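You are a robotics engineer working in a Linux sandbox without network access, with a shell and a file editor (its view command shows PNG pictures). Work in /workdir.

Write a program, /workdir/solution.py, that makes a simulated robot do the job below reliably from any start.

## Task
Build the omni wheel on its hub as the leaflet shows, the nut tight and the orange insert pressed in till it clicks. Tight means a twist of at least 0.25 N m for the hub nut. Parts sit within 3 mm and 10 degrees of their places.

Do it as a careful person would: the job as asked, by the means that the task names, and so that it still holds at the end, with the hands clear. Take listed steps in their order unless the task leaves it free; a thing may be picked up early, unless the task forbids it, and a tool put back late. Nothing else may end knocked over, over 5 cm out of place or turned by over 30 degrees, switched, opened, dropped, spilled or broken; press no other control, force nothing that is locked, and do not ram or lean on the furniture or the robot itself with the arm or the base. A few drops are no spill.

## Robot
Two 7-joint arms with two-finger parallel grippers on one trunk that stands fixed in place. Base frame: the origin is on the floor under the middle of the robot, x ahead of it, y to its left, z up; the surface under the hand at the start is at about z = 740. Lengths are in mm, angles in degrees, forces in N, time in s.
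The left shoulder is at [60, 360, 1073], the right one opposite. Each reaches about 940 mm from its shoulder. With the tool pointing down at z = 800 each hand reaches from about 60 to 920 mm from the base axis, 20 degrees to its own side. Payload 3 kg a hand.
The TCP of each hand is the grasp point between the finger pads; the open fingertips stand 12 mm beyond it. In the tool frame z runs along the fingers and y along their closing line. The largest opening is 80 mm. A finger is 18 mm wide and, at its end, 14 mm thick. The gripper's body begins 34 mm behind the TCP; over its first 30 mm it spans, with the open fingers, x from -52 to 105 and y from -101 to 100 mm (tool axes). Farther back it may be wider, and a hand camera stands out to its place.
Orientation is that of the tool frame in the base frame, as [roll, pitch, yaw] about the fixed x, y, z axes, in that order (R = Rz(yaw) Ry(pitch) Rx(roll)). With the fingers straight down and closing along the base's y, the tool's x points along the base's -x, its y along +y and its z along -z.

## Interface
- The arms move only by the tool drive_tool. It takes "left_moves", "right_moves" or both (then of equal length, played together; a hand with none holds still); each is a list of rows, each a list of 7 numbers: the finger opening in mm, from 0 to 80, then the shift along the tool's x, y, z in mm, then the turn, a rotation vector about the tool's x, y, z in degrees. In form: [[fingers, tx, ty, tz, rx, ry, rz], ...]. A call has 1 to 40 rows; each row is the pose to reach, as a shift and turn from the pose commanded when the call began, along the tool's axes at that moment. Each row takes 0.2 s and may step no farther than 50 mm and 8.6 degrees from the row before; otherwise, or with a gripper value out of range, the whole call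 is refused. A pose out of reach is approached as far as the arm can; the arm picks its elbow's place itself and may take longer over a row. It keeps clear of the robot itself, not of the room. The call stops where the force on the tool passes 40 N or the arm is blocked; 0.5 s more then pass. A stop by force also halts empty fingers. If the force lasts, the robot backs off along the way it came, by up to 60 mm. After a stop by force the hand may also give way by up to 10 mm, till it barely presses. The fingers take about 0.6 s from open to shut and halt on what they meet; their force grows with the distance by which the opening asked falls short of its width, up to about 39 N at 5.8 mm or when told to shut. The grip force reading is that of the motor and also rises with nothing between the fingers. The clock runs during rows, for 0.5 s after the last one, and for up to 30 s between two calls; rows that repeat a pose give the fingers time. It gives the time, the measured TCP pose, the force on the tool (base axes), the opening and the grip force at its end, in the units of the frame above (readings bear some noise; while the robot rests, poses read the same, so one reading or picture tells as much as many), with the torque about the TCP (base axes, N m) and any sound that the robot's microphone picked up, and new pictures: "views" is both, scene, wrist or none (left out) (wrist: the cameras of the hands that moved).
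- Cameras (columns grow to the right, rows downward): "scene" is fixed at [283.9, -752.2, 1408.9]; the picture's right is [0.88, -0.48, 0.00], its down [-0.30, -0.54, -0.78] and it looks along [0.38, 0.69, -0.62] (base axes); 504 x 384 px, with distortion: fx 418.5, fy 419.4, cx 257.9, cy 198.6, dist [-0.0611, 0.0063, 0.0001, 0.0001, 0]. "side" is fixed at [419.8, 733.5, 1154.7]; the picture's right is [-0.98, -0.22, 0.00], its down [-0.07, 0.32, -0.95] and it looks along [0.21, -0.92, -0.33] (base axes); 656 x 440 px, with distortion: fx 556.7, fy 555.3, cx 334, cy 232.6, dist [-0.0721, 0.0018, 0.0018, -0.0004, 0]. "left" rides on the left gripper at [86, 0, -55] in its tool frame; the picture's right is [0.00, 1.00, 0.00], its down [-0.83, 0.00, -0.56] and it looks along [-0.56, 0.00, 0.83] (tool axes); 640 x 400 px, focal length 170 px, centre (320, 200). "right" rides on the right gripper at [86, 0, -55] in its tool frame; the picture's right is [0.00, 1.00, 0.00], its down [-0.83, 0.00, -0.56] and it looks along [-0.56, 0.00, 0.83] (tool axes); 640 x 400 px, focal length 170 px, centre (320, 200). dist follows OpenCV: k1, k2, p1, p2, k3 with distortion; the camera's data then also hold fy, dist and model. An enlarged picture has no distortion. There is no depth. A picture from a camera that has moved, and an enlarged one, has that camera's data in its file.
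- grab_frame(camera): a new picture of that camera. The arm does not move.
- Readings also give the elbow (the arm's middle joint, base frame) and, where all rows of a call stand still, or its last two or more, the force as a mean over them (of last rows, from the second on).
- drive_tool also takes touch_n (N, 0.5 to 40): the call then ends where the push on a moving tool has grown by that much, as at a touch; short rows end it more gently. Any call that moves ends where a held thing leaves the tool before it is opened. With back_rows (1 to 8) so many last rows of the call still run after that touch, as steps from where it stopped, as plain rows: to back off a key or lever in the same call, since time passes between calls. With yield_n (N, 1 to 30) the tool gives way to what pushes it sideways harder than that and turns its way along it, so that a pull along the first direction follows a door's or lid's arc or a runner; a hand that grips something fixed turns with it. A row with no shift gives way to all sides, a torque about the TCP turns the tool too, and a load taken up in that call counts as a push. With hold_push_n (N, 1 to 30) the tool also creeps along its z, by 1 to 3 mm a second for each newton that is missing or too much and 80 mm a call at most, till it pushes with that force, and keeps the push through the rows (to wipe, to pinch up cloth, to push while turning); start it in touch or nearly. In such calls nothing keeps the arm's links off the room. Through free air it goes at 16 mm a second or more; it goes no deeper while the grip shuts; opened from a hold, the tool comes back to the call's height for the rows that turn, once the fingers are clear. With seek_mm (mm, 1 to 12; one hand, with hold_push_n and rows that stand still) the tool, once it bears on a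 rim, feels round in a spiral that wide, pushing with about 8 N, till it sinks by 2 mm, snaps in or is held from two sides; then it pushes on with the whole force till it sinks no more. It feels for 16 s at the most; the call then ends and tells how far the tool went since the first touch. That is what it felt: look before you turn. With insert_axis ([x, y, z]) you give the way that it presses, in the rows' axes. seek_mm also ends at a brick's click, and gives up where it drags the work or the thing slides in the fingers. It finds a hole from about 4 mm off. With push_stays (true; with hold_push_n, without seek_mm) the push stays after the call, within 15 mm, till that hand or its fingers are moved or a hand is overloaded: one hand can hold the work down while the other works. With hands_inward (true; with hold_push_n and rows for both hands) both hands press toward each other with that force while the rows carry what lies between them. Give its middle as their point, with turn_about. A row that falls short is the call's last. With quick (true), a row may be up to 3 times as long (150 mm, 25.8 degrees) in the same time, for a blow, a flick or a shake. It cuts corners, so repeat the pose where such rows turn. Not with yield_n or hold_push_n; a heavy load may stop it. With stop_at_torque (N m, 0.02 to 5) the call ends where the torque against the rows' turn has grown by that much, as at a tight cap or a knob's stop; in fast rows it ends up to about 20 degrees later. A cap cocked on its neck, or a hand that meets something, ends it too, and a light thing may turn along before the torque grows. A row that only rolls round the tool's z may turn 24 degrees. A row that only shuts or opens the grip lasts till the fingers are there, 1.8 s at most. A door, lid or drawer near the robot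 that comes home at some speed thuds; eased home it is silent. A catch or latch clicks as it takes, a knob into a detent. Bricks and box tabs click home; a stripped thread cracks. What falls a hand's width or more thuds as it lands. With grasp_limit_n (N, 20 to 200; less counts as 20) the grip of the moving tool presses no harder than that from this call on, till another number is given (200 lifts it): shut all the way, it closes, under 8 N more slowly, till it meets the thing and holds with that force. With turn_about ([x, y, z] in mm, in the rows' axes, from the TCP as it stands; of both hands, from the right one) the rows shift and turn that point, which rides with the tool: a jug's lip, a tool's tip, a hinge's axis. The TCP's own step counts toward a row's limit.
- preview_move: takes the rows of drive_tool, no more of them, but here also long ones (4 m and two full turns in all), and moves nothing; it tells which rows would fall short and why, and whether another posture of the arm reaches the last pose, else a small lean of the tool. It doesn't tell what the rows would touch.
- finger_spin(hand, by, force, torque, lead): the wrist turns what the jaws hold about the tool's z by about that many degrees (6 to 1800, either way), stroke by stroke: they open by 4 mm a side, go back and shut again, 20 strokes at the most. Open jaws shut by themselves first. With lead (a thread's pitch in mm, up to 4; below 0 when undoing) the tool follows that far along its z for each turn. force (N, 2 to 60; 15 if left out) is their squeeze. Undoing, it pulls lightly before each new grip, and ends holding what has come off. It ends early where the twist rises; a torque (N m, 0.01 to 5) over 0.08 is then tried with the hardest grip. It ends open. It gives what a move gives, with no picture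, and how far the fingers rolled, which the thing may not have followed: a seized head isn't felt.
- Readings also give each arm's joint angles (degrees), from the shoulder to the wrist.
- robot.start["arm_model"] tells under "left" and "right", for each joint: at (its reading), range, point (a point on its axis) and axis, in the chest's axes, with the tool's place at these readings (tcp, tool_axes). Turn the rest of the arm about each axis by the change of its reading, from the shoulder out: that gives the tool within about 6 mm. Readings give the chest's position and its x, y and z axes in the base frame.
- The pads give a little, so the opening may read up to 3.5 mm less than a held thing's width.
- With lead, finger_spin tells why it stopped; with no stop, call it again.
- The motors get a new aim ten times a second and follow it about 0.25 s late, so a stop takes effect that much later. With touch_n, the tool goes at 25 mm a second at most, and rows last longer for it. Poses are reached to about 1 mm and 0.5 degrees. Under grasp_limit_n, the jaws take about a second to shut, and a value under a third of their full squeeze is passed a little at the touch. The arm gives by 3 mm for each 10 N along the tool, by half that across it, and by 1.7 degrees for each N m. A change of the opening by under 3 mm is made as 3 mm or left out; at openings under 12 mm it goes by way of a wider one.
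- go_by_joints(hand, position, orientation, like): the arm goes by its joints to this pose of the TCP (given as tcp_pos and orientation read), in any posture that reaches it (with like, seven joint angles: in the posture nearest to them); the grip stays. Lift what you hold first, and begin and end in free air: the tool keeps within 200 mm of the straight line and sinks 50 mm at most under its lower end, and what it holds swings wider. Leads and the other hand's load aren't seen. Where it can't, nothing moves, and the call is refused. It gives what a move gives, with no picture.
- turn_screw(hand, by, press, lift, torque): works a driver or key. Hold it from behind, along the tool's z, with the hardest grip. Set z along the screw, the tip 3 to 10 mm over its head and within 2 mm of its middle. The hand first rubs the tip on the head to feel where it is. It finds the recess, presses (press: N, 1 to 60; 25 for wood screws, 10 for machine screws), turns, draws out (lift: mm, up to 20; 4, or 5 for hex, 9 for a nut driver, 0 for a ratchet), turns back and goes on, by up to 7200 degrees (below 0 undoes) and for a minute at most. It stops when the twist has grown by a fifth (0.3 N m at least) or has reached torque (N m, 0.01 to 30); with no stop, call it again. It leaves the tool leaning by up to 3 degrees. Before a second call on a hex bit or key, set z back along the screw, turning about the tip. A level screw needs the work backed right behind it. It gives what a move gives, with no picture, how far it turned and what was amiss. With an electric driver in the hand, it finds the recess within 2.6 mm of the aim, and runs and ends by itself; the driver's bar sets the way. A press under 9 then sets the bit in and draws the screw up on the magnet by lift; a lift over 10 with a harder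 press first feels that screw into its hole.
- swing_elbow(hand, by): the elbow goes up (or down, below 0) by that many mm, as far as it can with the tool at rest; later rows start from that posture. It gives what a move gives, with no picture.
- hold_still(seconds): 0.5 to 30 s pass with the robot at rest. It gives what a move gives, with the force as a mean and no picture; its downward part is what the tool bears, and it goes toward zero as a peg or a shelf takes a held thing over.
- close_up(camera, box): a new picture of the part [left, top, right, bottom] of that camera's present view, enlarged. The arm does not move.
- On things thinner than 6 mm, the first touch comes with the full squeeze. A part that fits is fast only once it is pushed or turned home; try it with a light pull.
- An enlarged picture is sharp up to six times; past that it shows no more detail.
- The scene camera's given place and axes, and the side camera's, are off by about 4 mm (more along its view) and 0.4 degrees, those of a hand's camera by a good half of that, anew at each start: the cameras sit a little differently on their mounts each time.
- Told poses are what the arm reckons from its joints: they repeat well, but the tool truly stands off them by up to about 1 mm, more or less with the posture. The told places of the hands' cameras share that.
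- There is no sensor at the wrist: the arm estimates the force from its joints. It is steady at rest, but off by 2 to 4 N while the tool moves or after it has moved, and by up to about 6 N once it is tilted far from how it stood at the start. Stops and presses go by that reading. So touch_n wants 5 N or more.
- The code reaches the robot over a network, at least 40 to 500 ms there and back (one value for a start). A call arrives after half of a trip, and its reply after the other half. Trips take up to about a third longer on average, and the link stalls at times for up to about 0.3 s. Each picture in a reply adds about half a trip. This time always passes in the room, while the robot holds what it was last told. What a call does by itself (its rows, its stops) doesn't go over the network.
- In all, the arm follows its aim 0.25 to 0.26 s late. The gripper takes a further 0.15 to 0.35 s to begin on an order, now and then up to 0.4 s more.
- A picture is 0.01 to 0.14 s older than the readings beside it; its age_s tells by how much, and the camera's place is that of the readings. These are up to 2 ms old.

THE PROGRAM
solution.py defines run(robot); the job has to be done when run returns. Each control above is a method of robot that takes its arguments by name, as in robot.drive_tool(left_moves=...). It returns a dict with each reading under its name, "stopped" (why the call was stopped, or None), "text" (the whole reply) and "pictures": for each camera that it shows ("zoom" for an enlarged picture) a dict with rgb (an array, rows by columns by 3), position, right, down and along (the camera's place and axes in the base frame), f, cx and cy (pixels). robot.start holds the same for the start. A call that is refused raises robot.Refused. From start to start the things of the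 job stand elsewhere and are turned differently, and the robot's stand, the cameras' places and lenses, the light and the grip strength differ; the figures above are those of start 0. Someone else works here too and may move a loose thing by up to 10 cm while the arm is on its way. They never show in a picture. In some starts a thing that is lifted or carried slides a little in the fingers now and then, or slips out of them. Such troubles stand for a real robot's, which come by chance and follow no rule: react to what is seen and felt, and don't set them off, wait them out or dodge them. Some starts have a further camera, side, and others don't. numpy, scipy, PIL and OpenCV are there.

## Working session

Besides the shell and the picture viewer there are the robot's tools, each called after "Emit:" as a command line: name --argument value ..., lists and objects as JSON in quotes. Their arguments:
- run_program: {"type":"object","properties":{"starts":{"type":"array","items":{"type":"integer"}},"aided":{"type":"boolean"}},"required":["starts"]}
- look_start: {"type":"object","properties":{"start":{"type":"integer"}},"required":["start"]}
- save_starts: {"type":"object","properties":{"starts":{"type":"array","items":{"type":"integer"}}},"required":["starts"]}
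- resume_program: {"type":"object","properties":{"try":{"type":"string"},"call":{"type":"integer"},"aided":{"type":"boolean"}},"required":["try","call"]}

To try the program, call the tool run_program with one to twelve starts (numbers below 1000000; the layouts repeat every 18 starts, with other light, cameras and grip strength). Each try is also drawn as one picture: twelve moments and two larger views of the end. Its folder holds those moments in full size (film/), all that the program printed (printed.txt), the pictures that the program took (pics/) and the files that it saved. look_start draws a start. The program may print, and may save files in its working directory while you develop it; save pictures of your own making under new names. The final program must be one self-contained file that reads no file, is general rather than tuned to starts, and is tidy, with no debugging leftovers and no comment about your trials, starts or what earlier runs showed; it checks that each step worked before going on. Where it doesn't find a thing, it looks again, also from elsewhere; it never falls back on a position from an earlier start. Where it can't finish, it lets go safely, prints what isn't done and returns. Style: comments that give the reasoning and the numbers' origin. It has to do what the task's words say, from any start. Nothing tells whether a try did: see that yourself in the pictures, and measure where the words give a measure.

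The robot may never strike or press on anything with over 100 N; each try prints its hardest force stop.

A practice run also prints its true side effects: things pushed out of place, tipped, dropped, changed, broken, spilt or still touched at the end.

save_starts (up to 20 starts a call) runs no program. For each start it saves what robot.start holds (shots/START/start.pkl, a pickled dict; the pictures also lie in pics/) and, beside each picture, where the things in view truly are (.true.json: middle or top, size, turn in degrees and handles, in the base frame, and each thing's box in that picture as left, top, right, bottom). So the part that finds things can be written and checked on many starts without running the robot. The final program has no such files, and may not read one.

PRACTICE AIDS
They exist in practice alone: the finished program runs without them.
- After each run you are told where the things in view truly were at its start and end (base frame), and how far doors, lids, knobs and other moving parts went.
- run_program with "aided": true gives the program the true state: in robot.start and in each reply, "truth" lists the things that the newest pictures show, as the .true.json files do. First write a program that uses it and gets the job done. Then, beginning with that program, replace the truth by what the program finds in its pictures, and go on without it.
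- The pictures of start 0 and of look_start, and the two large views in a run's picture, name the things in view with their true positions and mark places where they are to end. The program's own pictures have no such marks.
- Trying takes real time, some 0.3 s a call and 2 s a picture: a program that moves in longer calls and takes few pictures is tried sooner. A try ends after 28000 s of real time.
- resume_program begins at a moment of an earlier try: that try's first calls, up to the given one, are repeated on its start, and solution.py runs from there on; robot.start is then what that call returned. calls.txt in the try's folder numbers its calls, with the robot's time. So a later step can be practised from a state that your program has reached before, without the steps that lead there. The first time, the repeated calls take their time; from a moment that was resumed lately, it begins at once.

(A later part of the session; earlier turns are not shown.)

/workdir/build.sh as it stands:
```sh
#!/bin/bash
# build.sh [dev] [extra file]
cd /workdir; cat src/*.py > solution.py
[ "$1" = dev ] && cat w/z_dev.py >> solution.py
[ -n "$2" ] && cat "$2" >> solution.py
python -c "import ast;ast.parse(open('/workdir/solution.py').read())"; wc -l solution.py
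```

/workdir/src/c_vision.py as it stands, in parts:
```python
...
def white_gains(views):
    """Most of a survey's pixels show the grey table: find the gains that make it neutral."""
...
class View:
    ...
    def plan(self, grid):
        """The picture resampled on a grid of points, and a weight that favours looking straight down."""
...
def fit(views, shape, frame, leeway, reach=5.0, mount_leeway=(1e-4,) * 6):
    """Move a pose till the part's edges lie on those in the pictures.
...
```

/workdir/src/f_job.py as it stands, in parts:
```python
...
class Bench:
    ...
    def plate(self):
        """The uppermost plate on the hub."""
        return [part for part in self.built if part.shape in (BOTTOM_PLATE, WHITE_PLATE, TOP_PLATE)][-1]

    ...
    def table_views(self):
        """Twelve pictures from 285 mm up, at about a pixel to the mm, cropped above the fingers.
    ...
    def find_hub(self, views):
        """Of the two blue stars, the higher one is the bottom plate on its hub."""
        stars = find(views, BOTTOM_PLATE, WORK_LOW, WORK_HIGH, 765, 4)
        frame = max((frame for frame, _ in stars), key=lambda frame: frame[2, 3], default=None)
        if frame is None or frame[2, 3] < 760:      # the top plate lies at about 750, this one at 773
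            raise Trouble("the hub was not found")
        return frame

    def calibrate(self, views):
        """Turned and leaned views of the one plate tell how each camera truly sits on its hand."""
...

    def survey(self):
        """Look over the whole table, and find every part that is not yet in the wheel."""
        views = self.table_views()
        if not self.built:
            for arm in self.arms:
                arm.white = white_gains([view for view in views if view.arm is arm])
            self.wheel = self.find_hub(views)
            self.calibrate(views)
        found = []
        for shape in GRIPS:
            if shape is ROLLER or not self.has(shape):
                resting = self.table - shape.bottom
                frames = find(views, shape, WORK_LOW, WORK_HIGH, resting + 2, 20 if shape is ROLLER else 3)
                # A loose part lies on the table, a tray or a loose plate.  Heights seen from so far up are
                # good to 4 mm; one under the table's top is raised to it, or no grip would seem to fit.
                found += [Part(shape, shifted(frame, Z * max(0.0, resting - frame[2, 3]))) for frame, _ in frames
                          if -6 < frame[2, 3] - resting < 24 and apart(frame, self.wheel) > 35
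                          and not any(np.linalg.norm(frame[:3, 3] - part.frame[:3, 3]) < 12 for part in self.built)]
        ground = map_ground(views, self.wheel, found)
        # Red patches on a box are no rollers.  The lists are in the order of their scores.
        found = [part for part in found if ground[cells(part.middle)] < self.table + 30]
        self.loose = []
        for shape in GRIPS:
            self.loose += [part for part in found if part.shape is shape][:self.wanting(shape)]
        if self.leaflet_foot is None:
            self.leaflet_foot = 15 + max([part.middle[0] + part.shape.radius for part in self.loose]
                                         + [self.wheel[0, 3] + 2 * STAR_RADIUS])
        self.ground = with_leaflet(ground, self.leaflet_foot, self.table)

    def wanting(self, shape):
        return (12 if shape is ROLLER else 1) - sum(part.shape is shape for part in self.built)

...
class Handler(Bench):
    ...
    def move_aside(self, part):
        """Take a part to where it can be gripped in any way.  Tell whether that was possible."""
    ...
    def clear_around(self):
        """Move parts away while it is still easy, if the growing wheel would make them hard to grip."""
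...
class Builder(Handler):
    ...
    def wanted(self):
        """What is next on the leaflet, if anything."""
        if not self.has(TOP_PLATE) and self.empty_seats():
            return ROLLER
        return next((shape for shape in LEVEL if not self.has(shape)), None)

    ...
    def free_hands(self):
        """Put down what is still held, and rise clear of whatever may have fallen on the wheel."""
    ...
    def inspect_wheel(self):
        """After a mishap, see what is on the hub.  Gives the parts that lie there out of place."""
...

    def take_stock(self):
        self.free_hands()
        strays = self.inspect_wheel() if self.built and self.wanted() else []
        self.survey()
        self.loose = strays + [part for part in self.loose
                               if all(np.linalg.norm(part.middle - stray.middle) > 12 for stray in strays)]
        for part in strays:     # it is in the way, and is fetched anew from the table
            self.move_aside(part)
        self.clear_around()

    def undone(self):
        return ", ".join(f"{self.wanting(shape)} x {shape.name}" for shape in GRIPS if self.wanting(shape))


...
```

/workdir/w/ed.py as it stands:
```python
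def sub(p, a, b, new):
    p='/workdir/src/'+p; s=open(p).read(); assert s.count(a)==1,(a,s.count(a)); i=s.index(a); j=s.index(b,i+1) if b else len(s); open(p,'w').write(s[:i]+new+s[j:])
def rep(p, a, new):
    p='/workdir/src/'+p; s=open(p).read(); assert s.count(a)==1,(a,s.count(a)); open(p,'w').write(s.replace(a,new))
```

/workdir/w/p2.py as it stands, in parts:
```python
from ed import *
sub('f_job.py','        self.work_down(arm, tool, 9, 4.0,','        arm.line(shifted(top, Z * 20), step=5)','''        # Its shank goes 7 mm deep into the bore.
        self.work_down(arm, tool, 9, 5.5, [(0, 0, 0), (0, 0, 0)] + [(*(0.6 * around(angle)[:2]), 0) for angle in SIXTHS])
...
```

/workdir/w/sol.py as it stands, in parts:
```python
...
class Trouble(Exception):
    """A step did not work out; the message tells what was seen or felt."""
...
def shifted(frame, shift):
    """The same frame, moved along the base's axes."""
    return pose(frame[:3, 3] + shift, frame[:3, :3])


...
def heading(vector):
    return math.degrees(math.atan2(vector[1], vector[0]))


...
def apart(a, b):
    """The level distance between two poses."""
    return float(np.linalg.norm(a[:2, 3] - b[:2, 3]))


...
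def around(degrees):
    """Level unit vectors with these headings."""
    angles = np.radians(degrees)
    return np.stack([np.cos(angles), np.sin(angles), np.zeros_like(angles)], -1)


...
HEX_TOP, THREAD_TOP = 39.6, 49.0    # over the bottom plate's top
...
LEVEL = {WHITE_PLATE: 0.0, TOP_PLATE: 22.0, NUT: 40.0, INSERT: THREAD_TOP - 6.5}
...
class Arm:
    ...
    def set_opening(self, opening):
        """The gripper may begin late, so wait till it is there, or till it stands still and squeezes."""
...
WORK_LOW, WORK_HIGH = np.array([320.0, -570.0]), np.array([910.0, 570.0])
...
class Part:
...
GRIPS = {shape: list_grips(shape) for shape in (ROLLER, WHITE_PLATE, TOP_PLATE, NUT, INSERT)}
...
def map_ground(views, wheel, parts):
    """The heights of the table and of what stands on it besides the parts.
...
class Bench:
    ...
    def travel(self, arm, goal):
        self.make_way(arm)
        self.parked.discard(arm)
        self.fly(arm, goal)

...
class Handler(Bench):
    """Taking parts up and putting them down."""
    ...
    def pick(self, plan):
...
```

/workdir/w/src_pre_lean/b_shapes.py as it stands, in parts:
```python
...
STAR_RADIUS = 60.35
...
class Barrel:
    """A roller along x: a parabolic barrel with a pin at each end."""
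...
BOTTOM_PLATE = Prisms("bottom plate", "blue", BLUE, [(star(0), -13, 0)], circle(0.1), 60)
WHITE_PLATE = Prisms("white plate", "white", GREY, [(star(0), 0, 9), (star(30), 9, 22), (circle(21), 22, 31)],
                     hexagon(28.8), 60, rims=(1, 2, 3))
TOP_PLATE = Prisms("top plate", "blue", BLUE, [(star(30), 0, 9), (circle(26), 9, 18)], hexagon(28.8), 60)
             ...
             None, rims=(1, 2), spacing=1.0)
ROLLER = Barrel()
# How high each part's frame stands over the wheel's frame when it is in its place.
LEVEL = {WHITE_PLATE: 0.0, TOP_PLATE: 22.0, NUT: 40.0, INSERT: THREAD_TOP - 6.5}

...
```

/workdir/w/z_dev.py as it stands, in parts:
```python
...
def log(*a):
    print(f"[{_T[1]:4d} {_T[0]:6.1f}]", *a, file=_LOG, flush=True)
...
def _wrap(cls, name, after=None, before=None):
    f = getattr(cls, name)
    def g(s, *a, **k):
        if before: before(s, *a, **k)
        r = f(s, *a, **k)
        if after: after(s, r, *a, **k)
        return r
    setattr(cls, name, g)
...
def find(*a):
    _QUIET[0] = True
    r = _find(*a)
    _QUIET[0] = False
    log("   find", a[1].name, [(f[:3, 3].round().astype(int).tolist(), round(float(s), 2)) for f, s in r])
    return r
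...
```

```bash
cd /workdir && grep -h "find white plate \[(" runs/03[17]_*/log.txt | sed -E 's/.*\], ([0-9.]+)\).*/\1/' | sort -n | awk '{a[NR]=$1} END{print "white",NR,a[1],a[2],a[3],a[4],a[int(NR/2)]}'; grep -h "find top plate \[(" runs/03[17]_*/log.txt | cut -c16- | sort | awk 'NR%6==0' | head -8; cat > /tmp/e2.py <<'EOF'
from ed import *
sub('f_job.py','''    def survey(self):''','''        ground = map_ground(views, self.wheel, found)''','''    def find_loose(self, views, shape):
        """The parts of this shape that lie on the table, on a tray or on a loose plate, best first."""
        resting = self.table - shape.bottom

        def sought(rise, tilts):
            found = find(views, shape, WORK_LOW, WORK_HIGH, resting + rise, 20 if shape is ROLLER else 3, tilts)
            return [(frame, score) for frame, score in found if -6 < frame[2, 3] - resting < rise + 22
                    and apart(frame, self.wheel) > 35
                    and not any(np.linalg.norm(frame[:3, 3] - part.frame[:3, 3]) < 12 for part in self.built)]

        found = sought(2, [0 * Y])
        for tilt in (14, 28, 42):   # a plate that has slipped may lean on the wheel, with an edge on the table
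            if shape in PLATES and not any(score > 0.7 for _, score in found):
                found += sought(STAR_RADIUS * math.sin(math.radians(tilt)), tilt * around(np.arange(0, 360, 45)))
        # Heights seen from so far up are good to 4 mm.  One under the table's top is raised to it, or no
        # grip would seem to fit.
        return [Part(shape, shifted(frame, Z * max(0.0, resting - frame[2, 3])))
                for frame, _ in sorted(found, key=lambda result: -result[1])]

    def survey(self):
        """Look over the whole table, and find every part that is not yet in the wheel."""
        views = self.table_views()
        if not self.built:
            for arm in self.arms:
                arm.white = white_gains([view for view in views if view.arm is arm])
            self.wheel = self.find_hub(views)
            self.calibrate(views)
        found = [part for shape in GRIPS if self.wanting(shape) for part in self.find_loose(views, shape)]
''')
rep('b_shapes.py','''ROLLER = Barrel()
''','''ROLLER = Barrel()
PLATES = (BOTTOM_PLATE, WHITE_PLATE, TOP_PLATE)
''')
rep('f_job.py','''if part.shape in (BOTTOM_PLATE, WHITE_PLATE, TOP_PLATE)][-1]''','''if part.shape in PLATES][-1]''')
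sub('f_job.py','''    def take_stock(self):''','''    def undone(self):''','''    def clear_wheel(self):
        """Take off the wheel what doesn't belong there; it is fetched anew from the table."""
        for part in list(self.loose):   # first a plate that leans on the wheel, since it hides seats
            if part.shape in PLATES and apart(part.frame, self.wheel) < 2 * STAR_RADIUS and not self.move_aside(part):
                raise Trouble(f"no grip takes the {part.shape.name} off the wheel")
        count = len(self.built)
        strays = self.inspect_wheel()
        if len(self.built) != count:
            self.survey()
        self.loose = strays + [part for part in self.loose
                               if all(np.linalg.norm(part.middle - stray.middle) > 12 for stray in strays)]
        for part in strays:
            self.move_aside(part)

    def take_stock(self):
        begun = bool(self.built)
        self.free_hands()
        self.survey()
        if begun and self.wanted():
            self.clear_wheel()
        self.clear_around()

''')
EOF
cat w/ed.py; PYTHONPATH=w python /tmp/e2.py && sed -n '/def find_loose/,/def wanting/p' src/f_job.py; sed -n '/def clear_wheel/,/^def run/p' src/f_job.py; cat w/z_dev.py
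```

```text
white 27 0.71 0.81 0.84 0.85 0.9
  find top plate [([751, -32, 739], 0.88)]
  find top plate [([767, -162, 740], 0.84), ([691, 12, 762], 0.52)]
  find top plate [([774, -111, 740], 0.74), ([692, 110, 763], 0.61)]
  find top plate [([781, -101, 741], 0.88)]
  find top plate [([789, -275, 740], 0.87), ([692, 11, 763], 0.53)]
def sub(p, a, b, new):
    p='/workdir/src/'+p; s=open(p).read(); assert s.count(a)==1,(a,s.count(a)); i=s.index(a); j=s.index(b,i+1) if b else len(s); open(p,'w').write(s[:i]+new+s[j:])
def rep(p, a, new):
    p='/workdir/src/'+p; s=open(p).read(); assert s.count(a)==1,(a,s.count(a)); open(p,'w').write(s.replace(a,new))
    def find_loose(self, views, shape):
        """The parts of this shape that lie on the table, on a tray or on a loose plate, best first."""
        resting = self.table - shape.bottom

        def sought(rise, tilts):
            found = find(views, shape, WORK_LOW, WORK_HIGH, resting + rise, 20 if shape is ROLLER else 3, tilts)
            return [(frame, score) for frame, score in found if -6 < frame[2, 3] - resting < rise + 22
                    and apart(frame, self.wheel) > 35
                    and not any(np.linalg.norm(frame[:3, 3] - part.frame[:3, 3]) < 12 for part in self.built)]

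        found = sought(2, [0 * Y])
        for tilt in (14, 28, 42):   # a plate that has slipped may lean on the wheel, with an edge on the table
            if shape in PLATES and not any(score > 0.7 for _, score in found):
                found += sought(STAR_RADIUS * math.sin(math.radians(tilt)), tilt * around(np.arange(0, 360, 45)))
        # Heights seen from so far up are good to 4 mm.  One under the table's top is raised to it, or no
        # grip would seem to fit.
        return [Part(shape, shifted(frame, Z * max(0.0, resting - frame[2, 3])))
                for frame, _ in sorted(found, key=lambda result: -result[1])]

    def survey(self):
        """Look over the whole table, and find every part that is not yet in the wheel."""
        views = self.table_views()
        if not self.built:
            for arm in self.arms:
                arm.white = white_gains([view for view in views if view.arm is arm])
            self.wheel = self.find_hub(views)
            self.calibrate(views)
        found = [part for shape in GRIPS if self.wanting(shape) for part in self.find_loose(views, shape)]
        ground = map_ground(views, self.wheel, found)
        # Red patches on a box are no rollers.  The lists are in the order of their scores.
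        found = [part for part in found if ground[cells(part.middle)] < self.table + 30]
        self.loose = []
        for shape in GRIPS:
            self.loose += [part for part in found if part.shape is shape][:self.wanting(shape)]
        if self.leaflet_foot is None:
            self.leaflet_foot = 15 + max([part.middle[0] + part.shape.radius for part in self.loose]
                                         + [self.wheel[0, 3] + 2 * STAR_RADIUS])
        self.ground = with_leaflet(ground, self.leaflet_foot, self.table)

    def wanting(self, shape):
    def clear_wheel(self):
        """Take off the wheel what doesn't belong there; it is fetched anew from the table."""
        for part in list(self.loose):   # first a plate that leans on the wheel, since it hides seats
            if part.shape in PLATES and apart(part.frame, self.wheel) < 2 * STAR_RADIUS and not self.move_aside(part):
                raise Trouble(f"no grip takes the {part.shape.name} off the wheel")
        count = len(self.built)
        strays = self.inspect_wheel()
        if len(self.built) != count:
            self.survey()
        self.loose = strays + [part for part in self.loose
                               if all(np.linalg.norm(part.middle - stray.middle) > 12 for stray in strays)]
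        for part in strays:
            self.move_aside(part)

    def take_stock(self):
        begun = bool(self.built)
        self.free_hands()
        self.survey()
        if begun and self.wanted():
            self.clear_wheel()
        self.clear_around()

    def undone(self):
        return ", ".join(f"{self.wanting(shape)} x {shape.name}" for shape in GRIPS if self.wanting(shape))


def run(robot):


# ======== DEV LOGGING ========
np.set_printoptions(precision=2, suppress=True, linewidth=170)
_LOG = open("log.txt", "w")
_T = [0.0, 0]
_JL = open("joints.txt", "w")
PATIENCE = 4
def log(*a):
    print(f"[{_T[1]:4d} {_T[0]:6.1f}]", *a, file=_LOG, flush=True)
def P(f):
    return f"{f[:3,3]} h{heading(f[:3,0]):.1f} t{tilt_of(f):.1f}"
def D(a, b):
    d = inverse(b) @ a
    return f"{d[:3,3]}{turn_vector(d[:3,:3])}"
class _Spy:
    def __init__(s, r): s._r = r
    def __getattr__(s, n):
        f = getattr(s._r, n)
        if n in ("start", "Refused"): return f
        def g(**k):
            _T[1] += 1
            r = f(**k)
            _T[0] = r.get("time", _T[0])
            if r.get("stopped") or r.get("heard"): log("   !", n, str(r.get("stopped")).replace("the force on the tool changed by as much as was asked; the commanded pose now lies on the row's line, as far along as the tool got", "touch"), r.get("heard"), r.get("left_ft_force"), r.get("right_ft_force"))
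            if n == "preview_move" and "every row is in reach" not in r["text"]: log("   preview:", r["text"][:160])
            if "time" in r: print(_T[1], n, r["time"], *[(r[a + "_tcp_pos"], r[a + "_orientation"], r[a + "_joint angles"], r[a + "_gripper_width"], r[a + "_grip_force"], r[a + "_ft_force"]) for a in ("left", "right") if a + "_moves" in k or k.get("hand") == a], file=_JL, flush=True)
            if n == "finger_spin": log("   spin", r.get("fingers rolled"), r.get("strokes"))
            return r
        return g
def _wrap(cls, name, after=None, before=None):
    f = getattr(cls, name)
    def g(s, *a, **k):
        if before: before(s, *a, **k)
        r = f(s, *a, **k)
        if after: after(s, r, *a, **k)
        return r
    setattr(cls, name, g)
_refine = refine
_QUIET = [False]
def refine(views, shape, frame, leeway, reach=6.0, known=False):
    r = _refine(views, shape, frame, leeway, reach, known)
    if not _QUIET[0]: _keep(views, shape, frame, leeway, reach, r)
    if not _QUIET[0]: log(f"   fit {shape.name} {r[1]:.2f} {P(r[0])} d{D(r[0], frame)}")
    return r
_find = find
def find(*a):
    _QUIET[0] = True
    r = _find(*a)
    _QUIET[0] = False
    log("   find", a[1].name, [(f[:3, 3].round().astype(int).tolist(), round(float(s), 2)) for f, s in r])
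    return r
_wrap(Handler, "pick", before=lambda s, p: log(f"PICK {p.part.shape.name} {p.arm.side} c{p.cost:.1f} w{p.grip.width} o{p.grip.opening} {P(p.part.frame)} -> {p.goal[:3,3]} lean {yaw_and_lean(p.pick)[1][:2]} {yaw_and_lean(p.put)[1][:2]} yaw {yaw_and_lean(p.pick)[0]:.0f} {yaw_and_lean(p.put)[0]:.0f}"),
      after=lambda s, r, p: log(f"   got w{p.arm.width} held {p.arm.grip.held[:3,3]}"))
_wrap(Handler, "measure_held", after=lambda s, r, arm: log(f"   held {arm.grip.held[:3,3]} {turn_vector(arm.grip.held[:3,:3] @ DOWN)}"))
_wrap(Arm, "lower", after=lambda s, r, by, force: log(f"   lowered by {by:.1f} f{force}: {s.pose[:3,3]}"), before=lambda s, by, force: log(f"   from {s.pose[:3,3]}"))
_wrap(Arm, "align", after=lambda s, r, goal, within, **k: log(f"   aligned {D(s.pose, goal)}"))
_wrap(Bench, "calibrate", after=lambda s, r, v: log("wheel", P(s.wheel), [D(a.mount, np.eye(4)) for a in s.arms]))
_wrap(Bench, "survey", after=lambda s, r: log("survey", len(s.loose), "leaflet", s.leaflet_foot))
_wrap(Handler, "set_down", after=lambda s, r, arm: log("set down", P(s.loose[-1].frame)))
_Trouble_init = Trouble.__init__
def _ti(s, *a):
    log("TROUBLE", *a)
    _Trouble_init(s, *a)
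Trouble.__init__ = _ti
_run = run
def run(robot):
    try:
        _run(_Spy(robot))
    finally:
        print("calls", _T[1], "time", _T[0])
import pickle as _pickle
_KEPT = open("fits.pkl", "wb")
_seen_views = {}
def _keep(views, shape, frame, leeway, reach, r):
    vs = []
    for v in views:
        key = id(v)
        new = key not in _seen_views or _seen_views[key] is not v
        _seen_views.clear() if len(_seen_views) > 8 else None
        _seen_views[key] = v
        vs.append(dict(key=key, jpg=cv2.imencode(".png", v.rgb)[1] if new else None, focal=v.focal, centre=v.centre, told=v.told, tool=v.tool, width=v.width, hub=v.hub, mount=v.arm.mount, white=v.arm.white, side=v.arm.side))
    _pickle.dump(dict(call=_T[1], shape=shape.name, guess=frame, leeway=leeway, reach=reach, result=r, views=vs), _KEPT); _KEPT.flush()
Outdated.__init__ = lambda s: log("OUTDATED")
```

```bash
cd /workdir && cat > w/x_lean.py <<'EOF'

PATIENCE = 8
_rng = np.random.default_rng()
_count = collections.Counter()
_aside = [False]
def _mv(s, part, _f=Handler.move_aside):
    was, _aside[0] = _aside[0], True
    try: return _f(s, part)
    finally: _aside[0] = was
Handler.move_aside = _mv
def _after_pick(s, r, plan):
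    shape, arm = plan.part.shape, plan.arm
    if shape in PLATES and not _aside[0] and _count[shape] < 2:
        _count[shape] += 1
        r = _rng.uniform(20, 115)
        way = heading(plan.pick[:3, 3] - plan.put[:3, 3])
        s.travel(arm, shifted(plan.put, Z * (THREAD_TOP - LEVEL[shape] + 18) + r * around(np.array(way))))
        log("DROP", shape.name, round(r), round(way))
        print("drop", shape.name, round(r), round(way))
        arm.load = None
        arm.set_opening(arm.width + 10)
        raise Trouble(f"the {shape.name} slipped from the fingers")
_wrap(Handler, "pick", after=_after_pick)
EOF
./build.sh dev w/x_lean.py; awk 'length>120' src/*.py
```

```text
1817 solution.py
```

Emit:
run_program --starts '[138,1,5,10]'

```text
start 138: the program ran to its end; ended at 1303 s after 657 calls; force stops 0; side effects: none; picture: runs/038_start138/film.png
truly, at the start (base frame, mm): white middle plate middle [766.0, 252.0, 755.0], turned 30.0 degrees; blue top plate middle [780.0, -102.0, 749.0], turned -95.0 degrees; red roller middle [472.0, 105.0, 750.0], turned -27.0 degrees; red roller middle [470.0, 51.0, 750.0], turned 98.0 degrees; red roller middle [533.0, 53.0, 750.0], turned 2.0 degrees; red roller middle [526.0, 313.0, 750.0], turned -96.0 degrees; red roller middle [494.0, 172.0, 750.0], turned 116.0 degrees; red roller middle [625.0, 334.0, 750.0], turned -157.0 degrees; red roller middle [410.0, 161.0, 750.0], turned 21.0 degrees; red roller middle [581.0, 55.0, 750.0], turned -17.0 degrees; red roller middle [769.0, -219.0, 750.0], turned 77.0 degrees; red roller middle [530.0, -103.0, 750.0], turned 168.0 degrees; red roller middle [573.0, -260.0, 750.0], turned 51.0 degrees; red roller middle [493.0, -13.0,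 750.0], turned -4.0 degrees; hub nut middle [823.0, 18.0, 745.0], turned -4.0 degrees; orange hub insert middle [647.0, -230.0, 749.0], turned 55.0 degrees
truly, at the end (base frame, mm): white middle plate middle [690.0, 60.0, 788.0], turned 90.0 degrees; blue top plate middle [690.0, 60.0, 804.0], turned -90.0 degrees; red roller middle [735.0, 34.0, 770.0], turned -30.0 degrees; red roller middle [690.0, 112.0, 770.0], turned 90.0 degrees; red roller middle [735.0, 86.0, 770.0], turned 30.0 degrees; red roller middle [717.0, 105.0, 792.0], turned -120.0 degrees; red roller middle [690.0, 8.0, 770.0], turned 90.0 degrees; red roller middle [742.0, 60.0, 792.0], turned 180.0 degrees; red roller middle [665.0, 15.0, 792.0], turned 60.0 degrees; red roller middle [646.0, 86.0, 770.0], turned -30.0 degrees; red roller middle [716.0, 15.0, 792.0], turned -60.0 degrees; red roller middle [639.0, 60.0, 792.0], turned 180.0 degrees; red roller middle [665.0, 105.0, 792.0], turned -60.0 degrees; red roller middle [645.0, 34.0, 770.0], turned 30.0 degrees; hub nut middle [690.0, 60.0, 818.0], turned -42.0 degrees; orange hub insert middle [690.0, 60.0, 825.0], turned 89.0 degrees
drop white plate 99 68
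Looking again, since the white plate slipped from the fingers
drop white plate 21 -167
Looking again, since the white plate slipped from the fingers
drop top plate 98 -61
Looking again, since the top plate slipped from the fingers
drop top plate 48 -60
Looking again, since the top plate slipped from the fingers
The wheel is built.
calls 657 time 1303.1

start 1: the program ran to its end; ended at 1495 s after 719 calls; force stops 0; side effects: none; picture: runs/038_start1/film.png
truly, at the start (base frame, mm): white middle plate middle [779.0, 166.0, 755.0], turned -20.0 degrees; blue top plate middle [767.0, -163.0, 749.0], turned -167.0 degrees; red roller middle [849.0, 297.0, 750.0], turned 89.0 degrees; red roller middle [599.0, 70.0, 750.0], turned 163.0 degrees; red roller middle [582.0, -5.0, 750.0], turned 15.0 degrees; red roller middle [458.0, 47.0, 750.0], turned -44.0 degrees; red roller middle [680.0, 300.0, 750.0], turned -121.0 degrees; red roller middle [642.0, 336.0, 750.0], turned 55.0 degrees; red roller middle [566.0, -80.0, 750.0], turned -59.0 degrees; red roller middle [657.0, -101.0, 758.0], turned -96.0 degrees; red roller middle [600.0, -222.0, 758.0], turned -87.0 degrees; red roller middle [658.0, -327.0, 750.0], turned 155.0 degrees; red roller middle [422.0, -201.0, 750.0], turned 58.0 degrees; red roller middle [532.0, -264.0, 750.0], turned 76.0 degrees; hub nut middle [492.0, -68.0, 745.0], turned -34.0 degrees; orange hub insert middle [524.0, -185.0, 749.0], turned 66.0 degrees
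truly, at the end (base frame, mm): white middle plate middle [690.0, 10.0, 788.0], turned -30.0 degrees; blue top plate middle [690.0, 10.0, 804.0], turned -150.0 degrees; red roller middle [742.0, 11.0, 792.0], turned 0.0 degrees; red roller middle [646.0, 37.0, 770.0], turned 150.0 degrees; red roller middle [645.0, -16.0, 770.0], turned 30.0 degrees; red roller middle [690.0, 63.0, 770.0], turned -90.0 degrees; red roller middle [716.0, 56.0, 792.0], turned -120.0 degrees; red roller middle [638.0, 10.0, 792.0], turned 0.0 degrees; red roller middle [735.0, -15.0, 770.0], turned -30.0 degrees; red roller middle [690.0, -42.0, 770.0], turned -90.0 degrees; red roller middle [735.0, 36.0, 770.0], turned -150.0 degrees; red roller middle [716.0, -35.0, 792.0], turned -60.0 degrees; red roller middle [665.0, -35.0, 792.0], turned 60.0 degrees; red roller middle [664.0, 56.0, 792.0], turned 120.0 degrees; hub nut middle [690.0, 10.0, 818.0], turned -36.0 degrees; orange hub insert middle [690.0, 10.0, 825.0], turned 91.0 degrees
drop white plate 26 61
Looking again, since the white plate slipped from the fingers
drop white plate 72 37
Looking again, since the white plate slipped from the fingers
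drop top plate 94 -66
Looking again, since the top plate slipped from the fingers
drop top plate 95 -65
Looking again, since the top plate slipped from the fingers
Looking again, since the nut slipped from the fingers
Looking again, since the nut slipped from the fingers
Looking again, since the nut slipped from the fingers
The wheel is built.
calls 719 time 1495.3

start 5: the program ran to its end; ended at 1669 s after 709 calls; force stops 0; side effects: none; picture: runs/038_start5/film.png
truly, at the start (base frame, mm): white middle plate middle [764.0, 207.0, 755.0], turned -84.0 degrees; blue top plate middle [751.0, -206.0, 749.0], turned -93.0 degrees; red roller middle [407.0, 173.0, 750.0], turned 53.0 degrees; red roller middle [630.0, 153.0, 758.0], turned 97.0 degrees; red roller middle [796.0, 50.0, 750.0], turned 56.0 degrees; red roller middle [632.0, 318.0, 750.0], turned 102.0 degrees; red roller middle [494.0, 165.0, 750.0], turned 164.0 degrees; red roller middle [491.0, -81.0, 750.0], turned -124.0 degrees; red roller middle [561.0, -8.0, 750.0], turned 172.0 degrees; red roller middle [548.0, -313.0, 750.0], turned 124.0 degrees; red roller middle [492.0, -259.0, 750.0], turned -20.0 degrees; red roller middle [485.0, 55.0, 750.0], turned -41.0 degrees; red roller middle [542.0, -173.0, 750.0], turned -102.0 degrees; red roller middle [442.0, 113.0, 750.0], turned 94.0 degrees; hub nut middle [479.0, -153.0, 745.0], turned 96.0 degrees; orange hub insert middle [799.0, -26.0, 749.0], turned 29.0 degrees
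truly, at the end (base frame, mm): white middle plate middle [690.0, 10.0, 788.0], turned -32.0 degrees; blue top plate middle [690.0, 10.0, 804.0], turned -92.0 degrees; red roller middle [638.0, 11.0, 792.0], turned -2.0 degrees; red roller middle [692.0, 62.0, 770.0], turned 88.0 degrees; red roller middle [734.0, -18.0, 770.0], turned 148.0 degrees; red roller middle [718.0, 54.0, 792.0], turned 58.0 degrees; red roller middle [742.0, 8.0, 792.0], turned 178.0 degrees; red roller middle [736.0, 34.0, 770.0], turned 28.0 degrees; red roller middle [646.0, 38.0, 770.0], turned 148.0 degrees; red roller middle [715.0, -36.0, 792.0], turned -62.0 degrees; red roller middle [663.0, -35.0, 792.0], turned 58.0 degrees; red roller middle [645.0, -15.0, 770.0], turned 28.0 degrees; red roller middle [689.0, -42.0, 770.0], turned -92.0 degrees; red roller middle [666.0, 56.0, 792.0], turned 118.0 degrees; hub nut middle [690.0, 10.0, 818.0], turned 96.0 degrees; orange hub insert middle [690.0, 10.0, 825.0], turned 30.0 degrees
drop white plate 74 69
Looking again, since the white plate slipped from the fingers
drop white plate 55 -171
Looking again, since the white plate slipped from the fingers
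drop top plate 31 -74
Looking again, since the top plate slipped from the fingers
drop top plate 98 -177
Looking again, since the top plate slipped from the fingers
The wheel is built.
calls 709 time 1668.7

start 10: the program ran to its end; ended at 1898 s after 771 calls; force stops 0; side effects: none; picture: runs/038_start10/film.png
truly, at the start (base frame, mm): white middle plate middle [828.0, 172.0, 755.0], turned -11.0 degrees; blue top plate middle [823.0, -154.0, 749.0], turned -108.0 degrees; red roller middle [535.0, 254.0, 750.0], turned -32.0 degrees; red roller middle [680.0, 334.0, 750.0], turned -83.0 degrees; red roller middle [838.0, 42.0, 750.0], turned 141.0 degrees; red roller middle [574.0, 152.0, 750.0], turned -108.0 degrees; red roller middle [535.0, -165.0, 750.0], turned 110.0 degrees; red roller middle [670.0, 215.0, 758.0], turned 112.0 degrees; red roller middle [522.0, -236.0, 750.0], turned -46.0 degrees; red roller middle [509.0, -61.0, 750.0], turned -4.0 degrees; red roller middle [713.0, -105.0, 758.0], turned 162.0 degrees; red roller middle [854.0, -19.0, 750.0], turned 73.0 degrees; red roller middle [737.0, -298.0, 750.0], turned 112.0 degrees; red roller middle [677.0, -289.0, 750.0], turned -142.0 degrees; hub nut middle [519.0, 15.0, 745.0], turned -147.0 degrees; orange hub insert middle [614.0, 84.0, 749.0], turned 81.0 degrees
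truly, at the end (base frame, mm): white middle plate middle [740.0, 10.0, 788.0], turned -31.0 degrees; blue top plate middle [775.0, -51.0, 792.0], turned -103.0 degrees; red roller middle [715.0, 55.0, 792.0], turned -61.0 degrees; red roller middle [793.0, 9.0, 792.0], turned 179.0 degrees; red roller middle [739.0, -42.0, 770.0], turned 89.0 degrees; red roller middle [696.0, 36.0, 770.0], turned -31.0 degrees; red roller middle [785.0, -17.0, 770.0], turned 149.0 degrees; red roller middle [741.0, 62.0, 770.0], turned -91.0 degrees; red roller middle [768.0, 54.0, 792.0], turned 60.0 degrees; red roller middle [695.0, -16.0, 770.0], turned 29.0 degrees; red roller middle [786.0, 36.0, 770.0], turned 29.0 degrees; red roller middle [766.0, -36.0, 792.0], turned 119.0 degrees; red roller middle [689.0, 11.0, 792.0], turned 179.0 degrees; red roller middle [714.0, -35.0, 792.0], turned -121.0 degrees; hub nut middle [519.0, 15.0, 745.0], turned -147.0 degrees; orange hub insert middle [584.0, 107.0, 749.0], turned 79.0 degrees
drop white plate 51 61
Looking again, since the white plate slipped from the fingers
drop white plate 63 154
Looking again, since the white plate slipped from the fingers
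Looking again, since the white plate slipped from the fingers
drop top plate 34 -63
Looking again, since the top plate slipped from the fingers
Looking again, since no grip takes a roller to the wheel
Looking again, since no grip takes the top plate off the wheel
Looking again, since no grip takes the top plate off the wheel
Looking again, since no grip takes the top plate off the wheel
Looking again, since no grip takes the top plate off the wheel
Looking again, since no grip takes the top plate off the wheel
Looking again, since no grip takes a roller to the wheel
Looking again, since no grip takes the top plate off the wheel
Not done. Still to be fitted: 1 x roller, 1 x top plate, 1 x nut, 1 x insert.
calls 771 time 1897.2
```

```bash
cd /workdir; for s in 138 1 5 10; do echo == $s; grep -E "DROP|PICK (white|top)|find (white|top) plate \[\(|TROUBLE|OUTD" runs/038_start$s/log.txt | awk '/DROP/{p=1} p' | cut -c1-170 | uniq -f3 | grep -v "find top plate .*, 7[34][0-9]\], 0\.[789]" | head -34; done
```

```text
== 138
[ 188  330.7] DROP white plate 99 68
[ 189  332.2] TROUBLE the white plate slipped from the fingers
[ 218  381.3]    find white plate [([726, 148, 762], 0.73)]
[ 219  381.3] PICK white plate left c0.0 w42 o54 [726.46 147.76 762.1 ] h35.5 t21.4 -> [520.    72.   739.85] lean [-18.17  11.32] [ 0. -0.] yaw 52 15
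[ 236  440.9] PICK white plate left c0.1 w42 o54 [479.86  11.71 739.85] h-0.1 t0.0 -> [690.83  60.3  773.15] lean [ 0. -0.] [ 0. -0.] yaw 165 -165
[ 238  444.8] OUTDATED
[ 241  449.7] PICK white plate left c0.1 w42 o54 [481.21  11.45 740.03] h-4.8 t0.0 -> [690.83  60.3  773.15] lean [ 0. -0.] [ 0. -0.] yaw 145 -180
[ 248  463.9] DROP white plate 21 -167
[ 249  465.4] TROUBLE the white plate slipped from the fingers
[ 279  516.8]    find white plate [([593, 11, 758], 0.81)]
[ 280  516.8] PICK white plate left c0.0 w42 o54 [593.1   10.9  757.81] h24.4 t17.5 -> [520.    48.   739.85] lean [  7.17 -15.92] [ 0. -0.] yaw 114 150
[ 300  588.6] PICK white plate left c0.1 w42 o54 [467.87  -0.53 739.85] h120.0 t0.0 -> [690.83  60.3  773.15] lean [ 0. -0.] [ 0. -0.] yaw 150 -180
[ 349  667.8] OUTDATED
[ 453  825.0] PICK top plate right c0.1 w52 o64 [ 780.99 -101.5   740.68] h25.4 t0.0 -> [690.83  60.3  795.15] lean [ 0. -0.] [ 0. -0.] yaw 25 31
[ 461  839.4] DROP top plate 98 -61
[ 462  841.1] TROUBLE the top plate slipped from the fingers
[ 499  920.1] PICK top plate right c0.0 w52 o64 [753.2  -49.18 740.28] h31.9 t0.0 -> [690.83  60.3  795.15] lean [ 0. -0.] [ 0. -0.] yaw 122 121
[ 506  933.6] DROP top plate 48 -60
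[ 507  935.3] TROUBLE the top plate slipped from the fingers
[ 535  982.3]    find top plate [([721, 5, 788], 0.46)]
[ 536  982.3] PICK top plate right c1.6 w52 o64 [721.43   5.42 787.76] h30.3 t52.9 -> [520.    48.   739.85] lean [35.73 20.01] [ -6.   -10.39] yaw 121 150
[ 554 1044.7] PICK top plate right c0.1 w52 o64 [519.62  48.23 739.85] h120.2 t0.0 -> [690.83  60.3  795.15] lean [ 0. -0.] [ 0. -0.] yaw 150 121
== 1
[ 157  290.1] DROP white plate 26 61
[ 158  291.9] TROUBLE the white plate slipped from the fingers
[ 187  345.0]    find white plate [([788, 86, 739], 0.73)]
[ 195  378.4] PICK white plate left c0.2 w42 o54 [787.62  86.   739.87] h40.6 t0.0 -> [689.18  10.5  773.17] lean [ 1.11 -5.9 ] [-0.03 -6.  ] yaw -169 180
[ 203  392.8] DROP white plate 72 37
[ 204  394.4] TROUBLE the white plate slipped from the fingers
[ 234  450.0]    find white plate [([793, 92, 738], 0.78)]
[ 241  482.3] PICK white plate left c0.2 w42 o54 [793.2   91.7  739.87] h41.2 t0.0 -> [689.18  10.5  773.17] lean [ 1.17 -5.89] [-0.04 -6.  ] yaw -169 180
[ 369  701.4] OUTDATED
[ 397  747.9] PICK top plate right c0.0 w52 o64 [ 766.82 -162.87  740.75] h12.8 t0.0 -> [689.18  10.5  795.17] lean [ 0. -0.] [ 0. -0.] yaw 13 29
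[ 404  762.6] DROP top plate 94 -66
[ 405  764.3] TROUBLE the top plate slipped from the fingers
[ 442  850.2] PICK top plate right c0.2 w52 o64 [ 741.76 -100.    740.1 ] h21.6 t0.0 -> [689.18  10.5  795.17] lean [4.82 3.58] [4.31 4.18] yaw 127 134
[ 449  864.0] DROP top plate 95 -65
[ 450  865.6] TROUBLE the top plate slipped from the fingers
[ 486  951.0] PICK top plate right c0.0 w52 o64 [ 750.7  -100.45  739.87] h29.2 t0.0 -> [689.18  10.5  795.17] lean [ 0. -0.] [ 0. -0.] yaw 119 119
[ 533 1020.4] TROUBLE the nut slipped from the fingers
== 5
[ 223  462.2] DROP white plate 74 69
[ 224  464.2] TROUBLE the white plate slipped from the fingers
[ 253  524.4]    find white plate [([725, 101, 756], 0.51)]
[ 253  524.4]    find white plate [([726, 100, 761], 0.86), ([791, 525, 758], 0.45)]
[ 254  524.4] PICK white plate left c0.0 w42 o54 [725.95 100.03 761.33] h38.3 t21.4 -> [520.  24. 740.] lean [-19.02   9.88] [ 0. -0.] yaw 40 0
[ 273  599.3] PICK white plate left c0.1 w42 o54 [467.93 -23.   740.  ] h-0.1 t0.0 -> [690.07  10.36 773.3 ] lean [ 0. -0.] [ 0. -0.] yaw 15 45
[ 280  616.2] DROP white plate 55 -171
[ 281  618.2] TROUBLE the white plate slipped from the fingers
[ 309  673.1]    find white plate [([592, -4, 760], 0.92)]
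[ 310  673.1] PICK white plate left c0.2 w42 o54 [592.15  -3.95 760.38] h30.9 t20.4 -> [520.   0. 740.] lean [  2.28 -15.19] [0. 6.] yaw -30 0
[ 328  739.2] PICK white plate left c0.1 w42 o54 [452.7  -20.36 740.  ] h0.0 t0.0 -> [690.07  10.36 773.3 ] lean [ 0. -0.] [ 0. -0.] yaw 15 45
[ 477 1013.8] PICK top plate right c0.1 w52 o64 [ 750.59 -206.91  740.61] h26.6 t0.0 -> [690.07  10.36 795.3 ] lean [ 0. -0.] [ 0. -0.] yaw 27 31
[ 484 1031.5] DROP top plate 31 -74
[ 485 1033.4] TROUBLE the top plate slipped from the fingers
[ 514 1091.2]    find top plate [([711, -96, 770], 0.88)]
[ 515 1091.2] PICK top plate right c0.1 w52 o64 [711.47 -95.72 770.07] h28.4 t29.9 -> [520.   0. 740.] lean [29.41  5.26] [ 0. -0.] yaw 31 60
[ 533 1153.4] PICK top plate right c0.1 w52 o64 [520.    0.8 740. ] h60.1 t0.0 -> [690.07  10.36 795.3 ] lean [ 0. -0.] [ 0. -0.] yaw 135 106
[ 540 1169.6] DROP top plate 98 -177
[ 541 1171.5] TROUBLE the top plate slipped from the fingers
[ 570 1228.4] PICK top plate left c0.3 w52 o64 [570.61   4.27 740.  ] h26.1 t0.0 -> [520.   4. 740.] lean [ 3.95 -4.52] [ 1.55 -5.8 ] yaw 41 15
[ 589 1283.1] PICK top plate left c0.1 w52 o64 [456.34 -29.11 740.  ] h-0.1 t0.0 -> [690.07  10.36 795.3 ] lean [ 0. -0.] [ 0. -0.] yaw 180 -149
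== 10
[ 209  478.6] DROP white plate 51 61
[ 210  480.6] TROUBLE the white plate slipped from the fingers
[ 238  536.7]    find white plate [([790, 91, 756], 0.56)]
[ 238  536.7]    find white plate [([783, 92, 767], 0.47)]
[ 239  536.7] PICK white plate left c0.9 w42 o54 [790.09  90.98 756.18] h27.7 t16.2 -> [484.  136.  739.9] lean [-11.11  -0.07] [ -6.   -10.39] yaw 179 150
[ 242  573.5] OUTDATED
[ 243  573.5] PICK white plate left c0.8 w42 o54 [788.96  89.78 760.64] h25.2 t19.7 -> [484.  136.  739.9] lean [-13.3   -0.07] [ -3.11 -11.59] yaw -167 165
[ 261  624.5] PICK white plate left c0.1 w42 o54 [483.75 135.66 739.9 ] h120.0 t0.0 -> [740.35   9.65 773.2 ] lean [ 0. -0.] [ 0. -0.] yaw 165 -164
[ 268  642.1] DROP white plate 63 154
[ 269  643.9] TROUBLE the white plate slipped from the fingers
[ 298  703.9]    find white plate [([644, 58, 745], 0.46)]
[ 298  703.9]    find white plate [([642, 59, 762], 0.88)]
[ 299  703.9] PICK white plate right c0.1 w42 o54 [642.47  58.73 761.84] h35.0 t19.6 -> [472.  136.  739.9] lean [ -8.8  -17.49] [ 0. -0.] yaw 34 0
[ 317  769.7] PICK white plate right c0.2 w42 o54 [471.91 137.13 739.9 ] h-0.0 t0.0 -> [740.35   9.65 773.2 ] lean [ 1.55 -5.8 ] [-1.5  -5.81] yaw 15 -14
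[ 324  787.9] TROUBLE the white plate slipped from the fingers
[ 352  843.9]    find white plate [([668, 73, 761], 0.64)]
[ 352  843.9]    find white plate [([669, 74, 764], 0.78)]
[ 353  843.9] PICK white plate left c0.0 w42 o54 [668.99  73.98 764.09] h3.6 t22.0 -> [472.  136.  739.9] lean [ -9.   -20.07] [ 0. -0.] yaw 2 0
[ 372  924.4] PICK white plate left c0.1 w42 o54 [472.02 136.26 739.9 ] h-0.2 t0.0 -> [740.35   9.65 773.2 ] lean [ 0. -0.] [ 0. -0.] yaw 15 43
[ 512 1204.2] PICK top plate right c0.5 w52 o64 [ 823.22 -152.89  741.59] h12.3 t0.0 -> [740.35   9.65 795.2 ] lean [ 1.28 -5.86] [ 2.94 -5.23] yaw 12 29
[ 520 1222.4] DROP top plate 34 -63
[ 521 1224.5] TROUBLE the top plate slipped from the fingers
[ 549 1281.1]    find top plate [([772, -44, 788], 0.58)]
[ 580 1367.9] TROUBLE no grip takes a roller to the wheel
[ 606 1446.6]    find top plate [([771, -44, 788], 0.56)]
[ 606 1446.6] TROUBLE no grip takes the top plate off the wheel
[ 633 1518.5]    find top plate [([772, -43, 786], 0.53)]
[ 633 1518.5] TROUBLE no grip takes the top plate off the wheel
[ 660 1591.6]    find top plate [([771, -44, 788], 0.58)]
[ 660 1591.6] TROUBLE no grip takes the top plate off the wheel
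[ 687 1663.7]    find top plate [([772, -43, 786], 0.53)]
[ 687 1663.7] TROUBLE no grip takes the top plate off the wheel
[ 713 1734.2]    find top plate [([772, -44, 788], 0.58)]
[ 713 1734.2] TROUBLE no grip takes the top plate off the wheel
```

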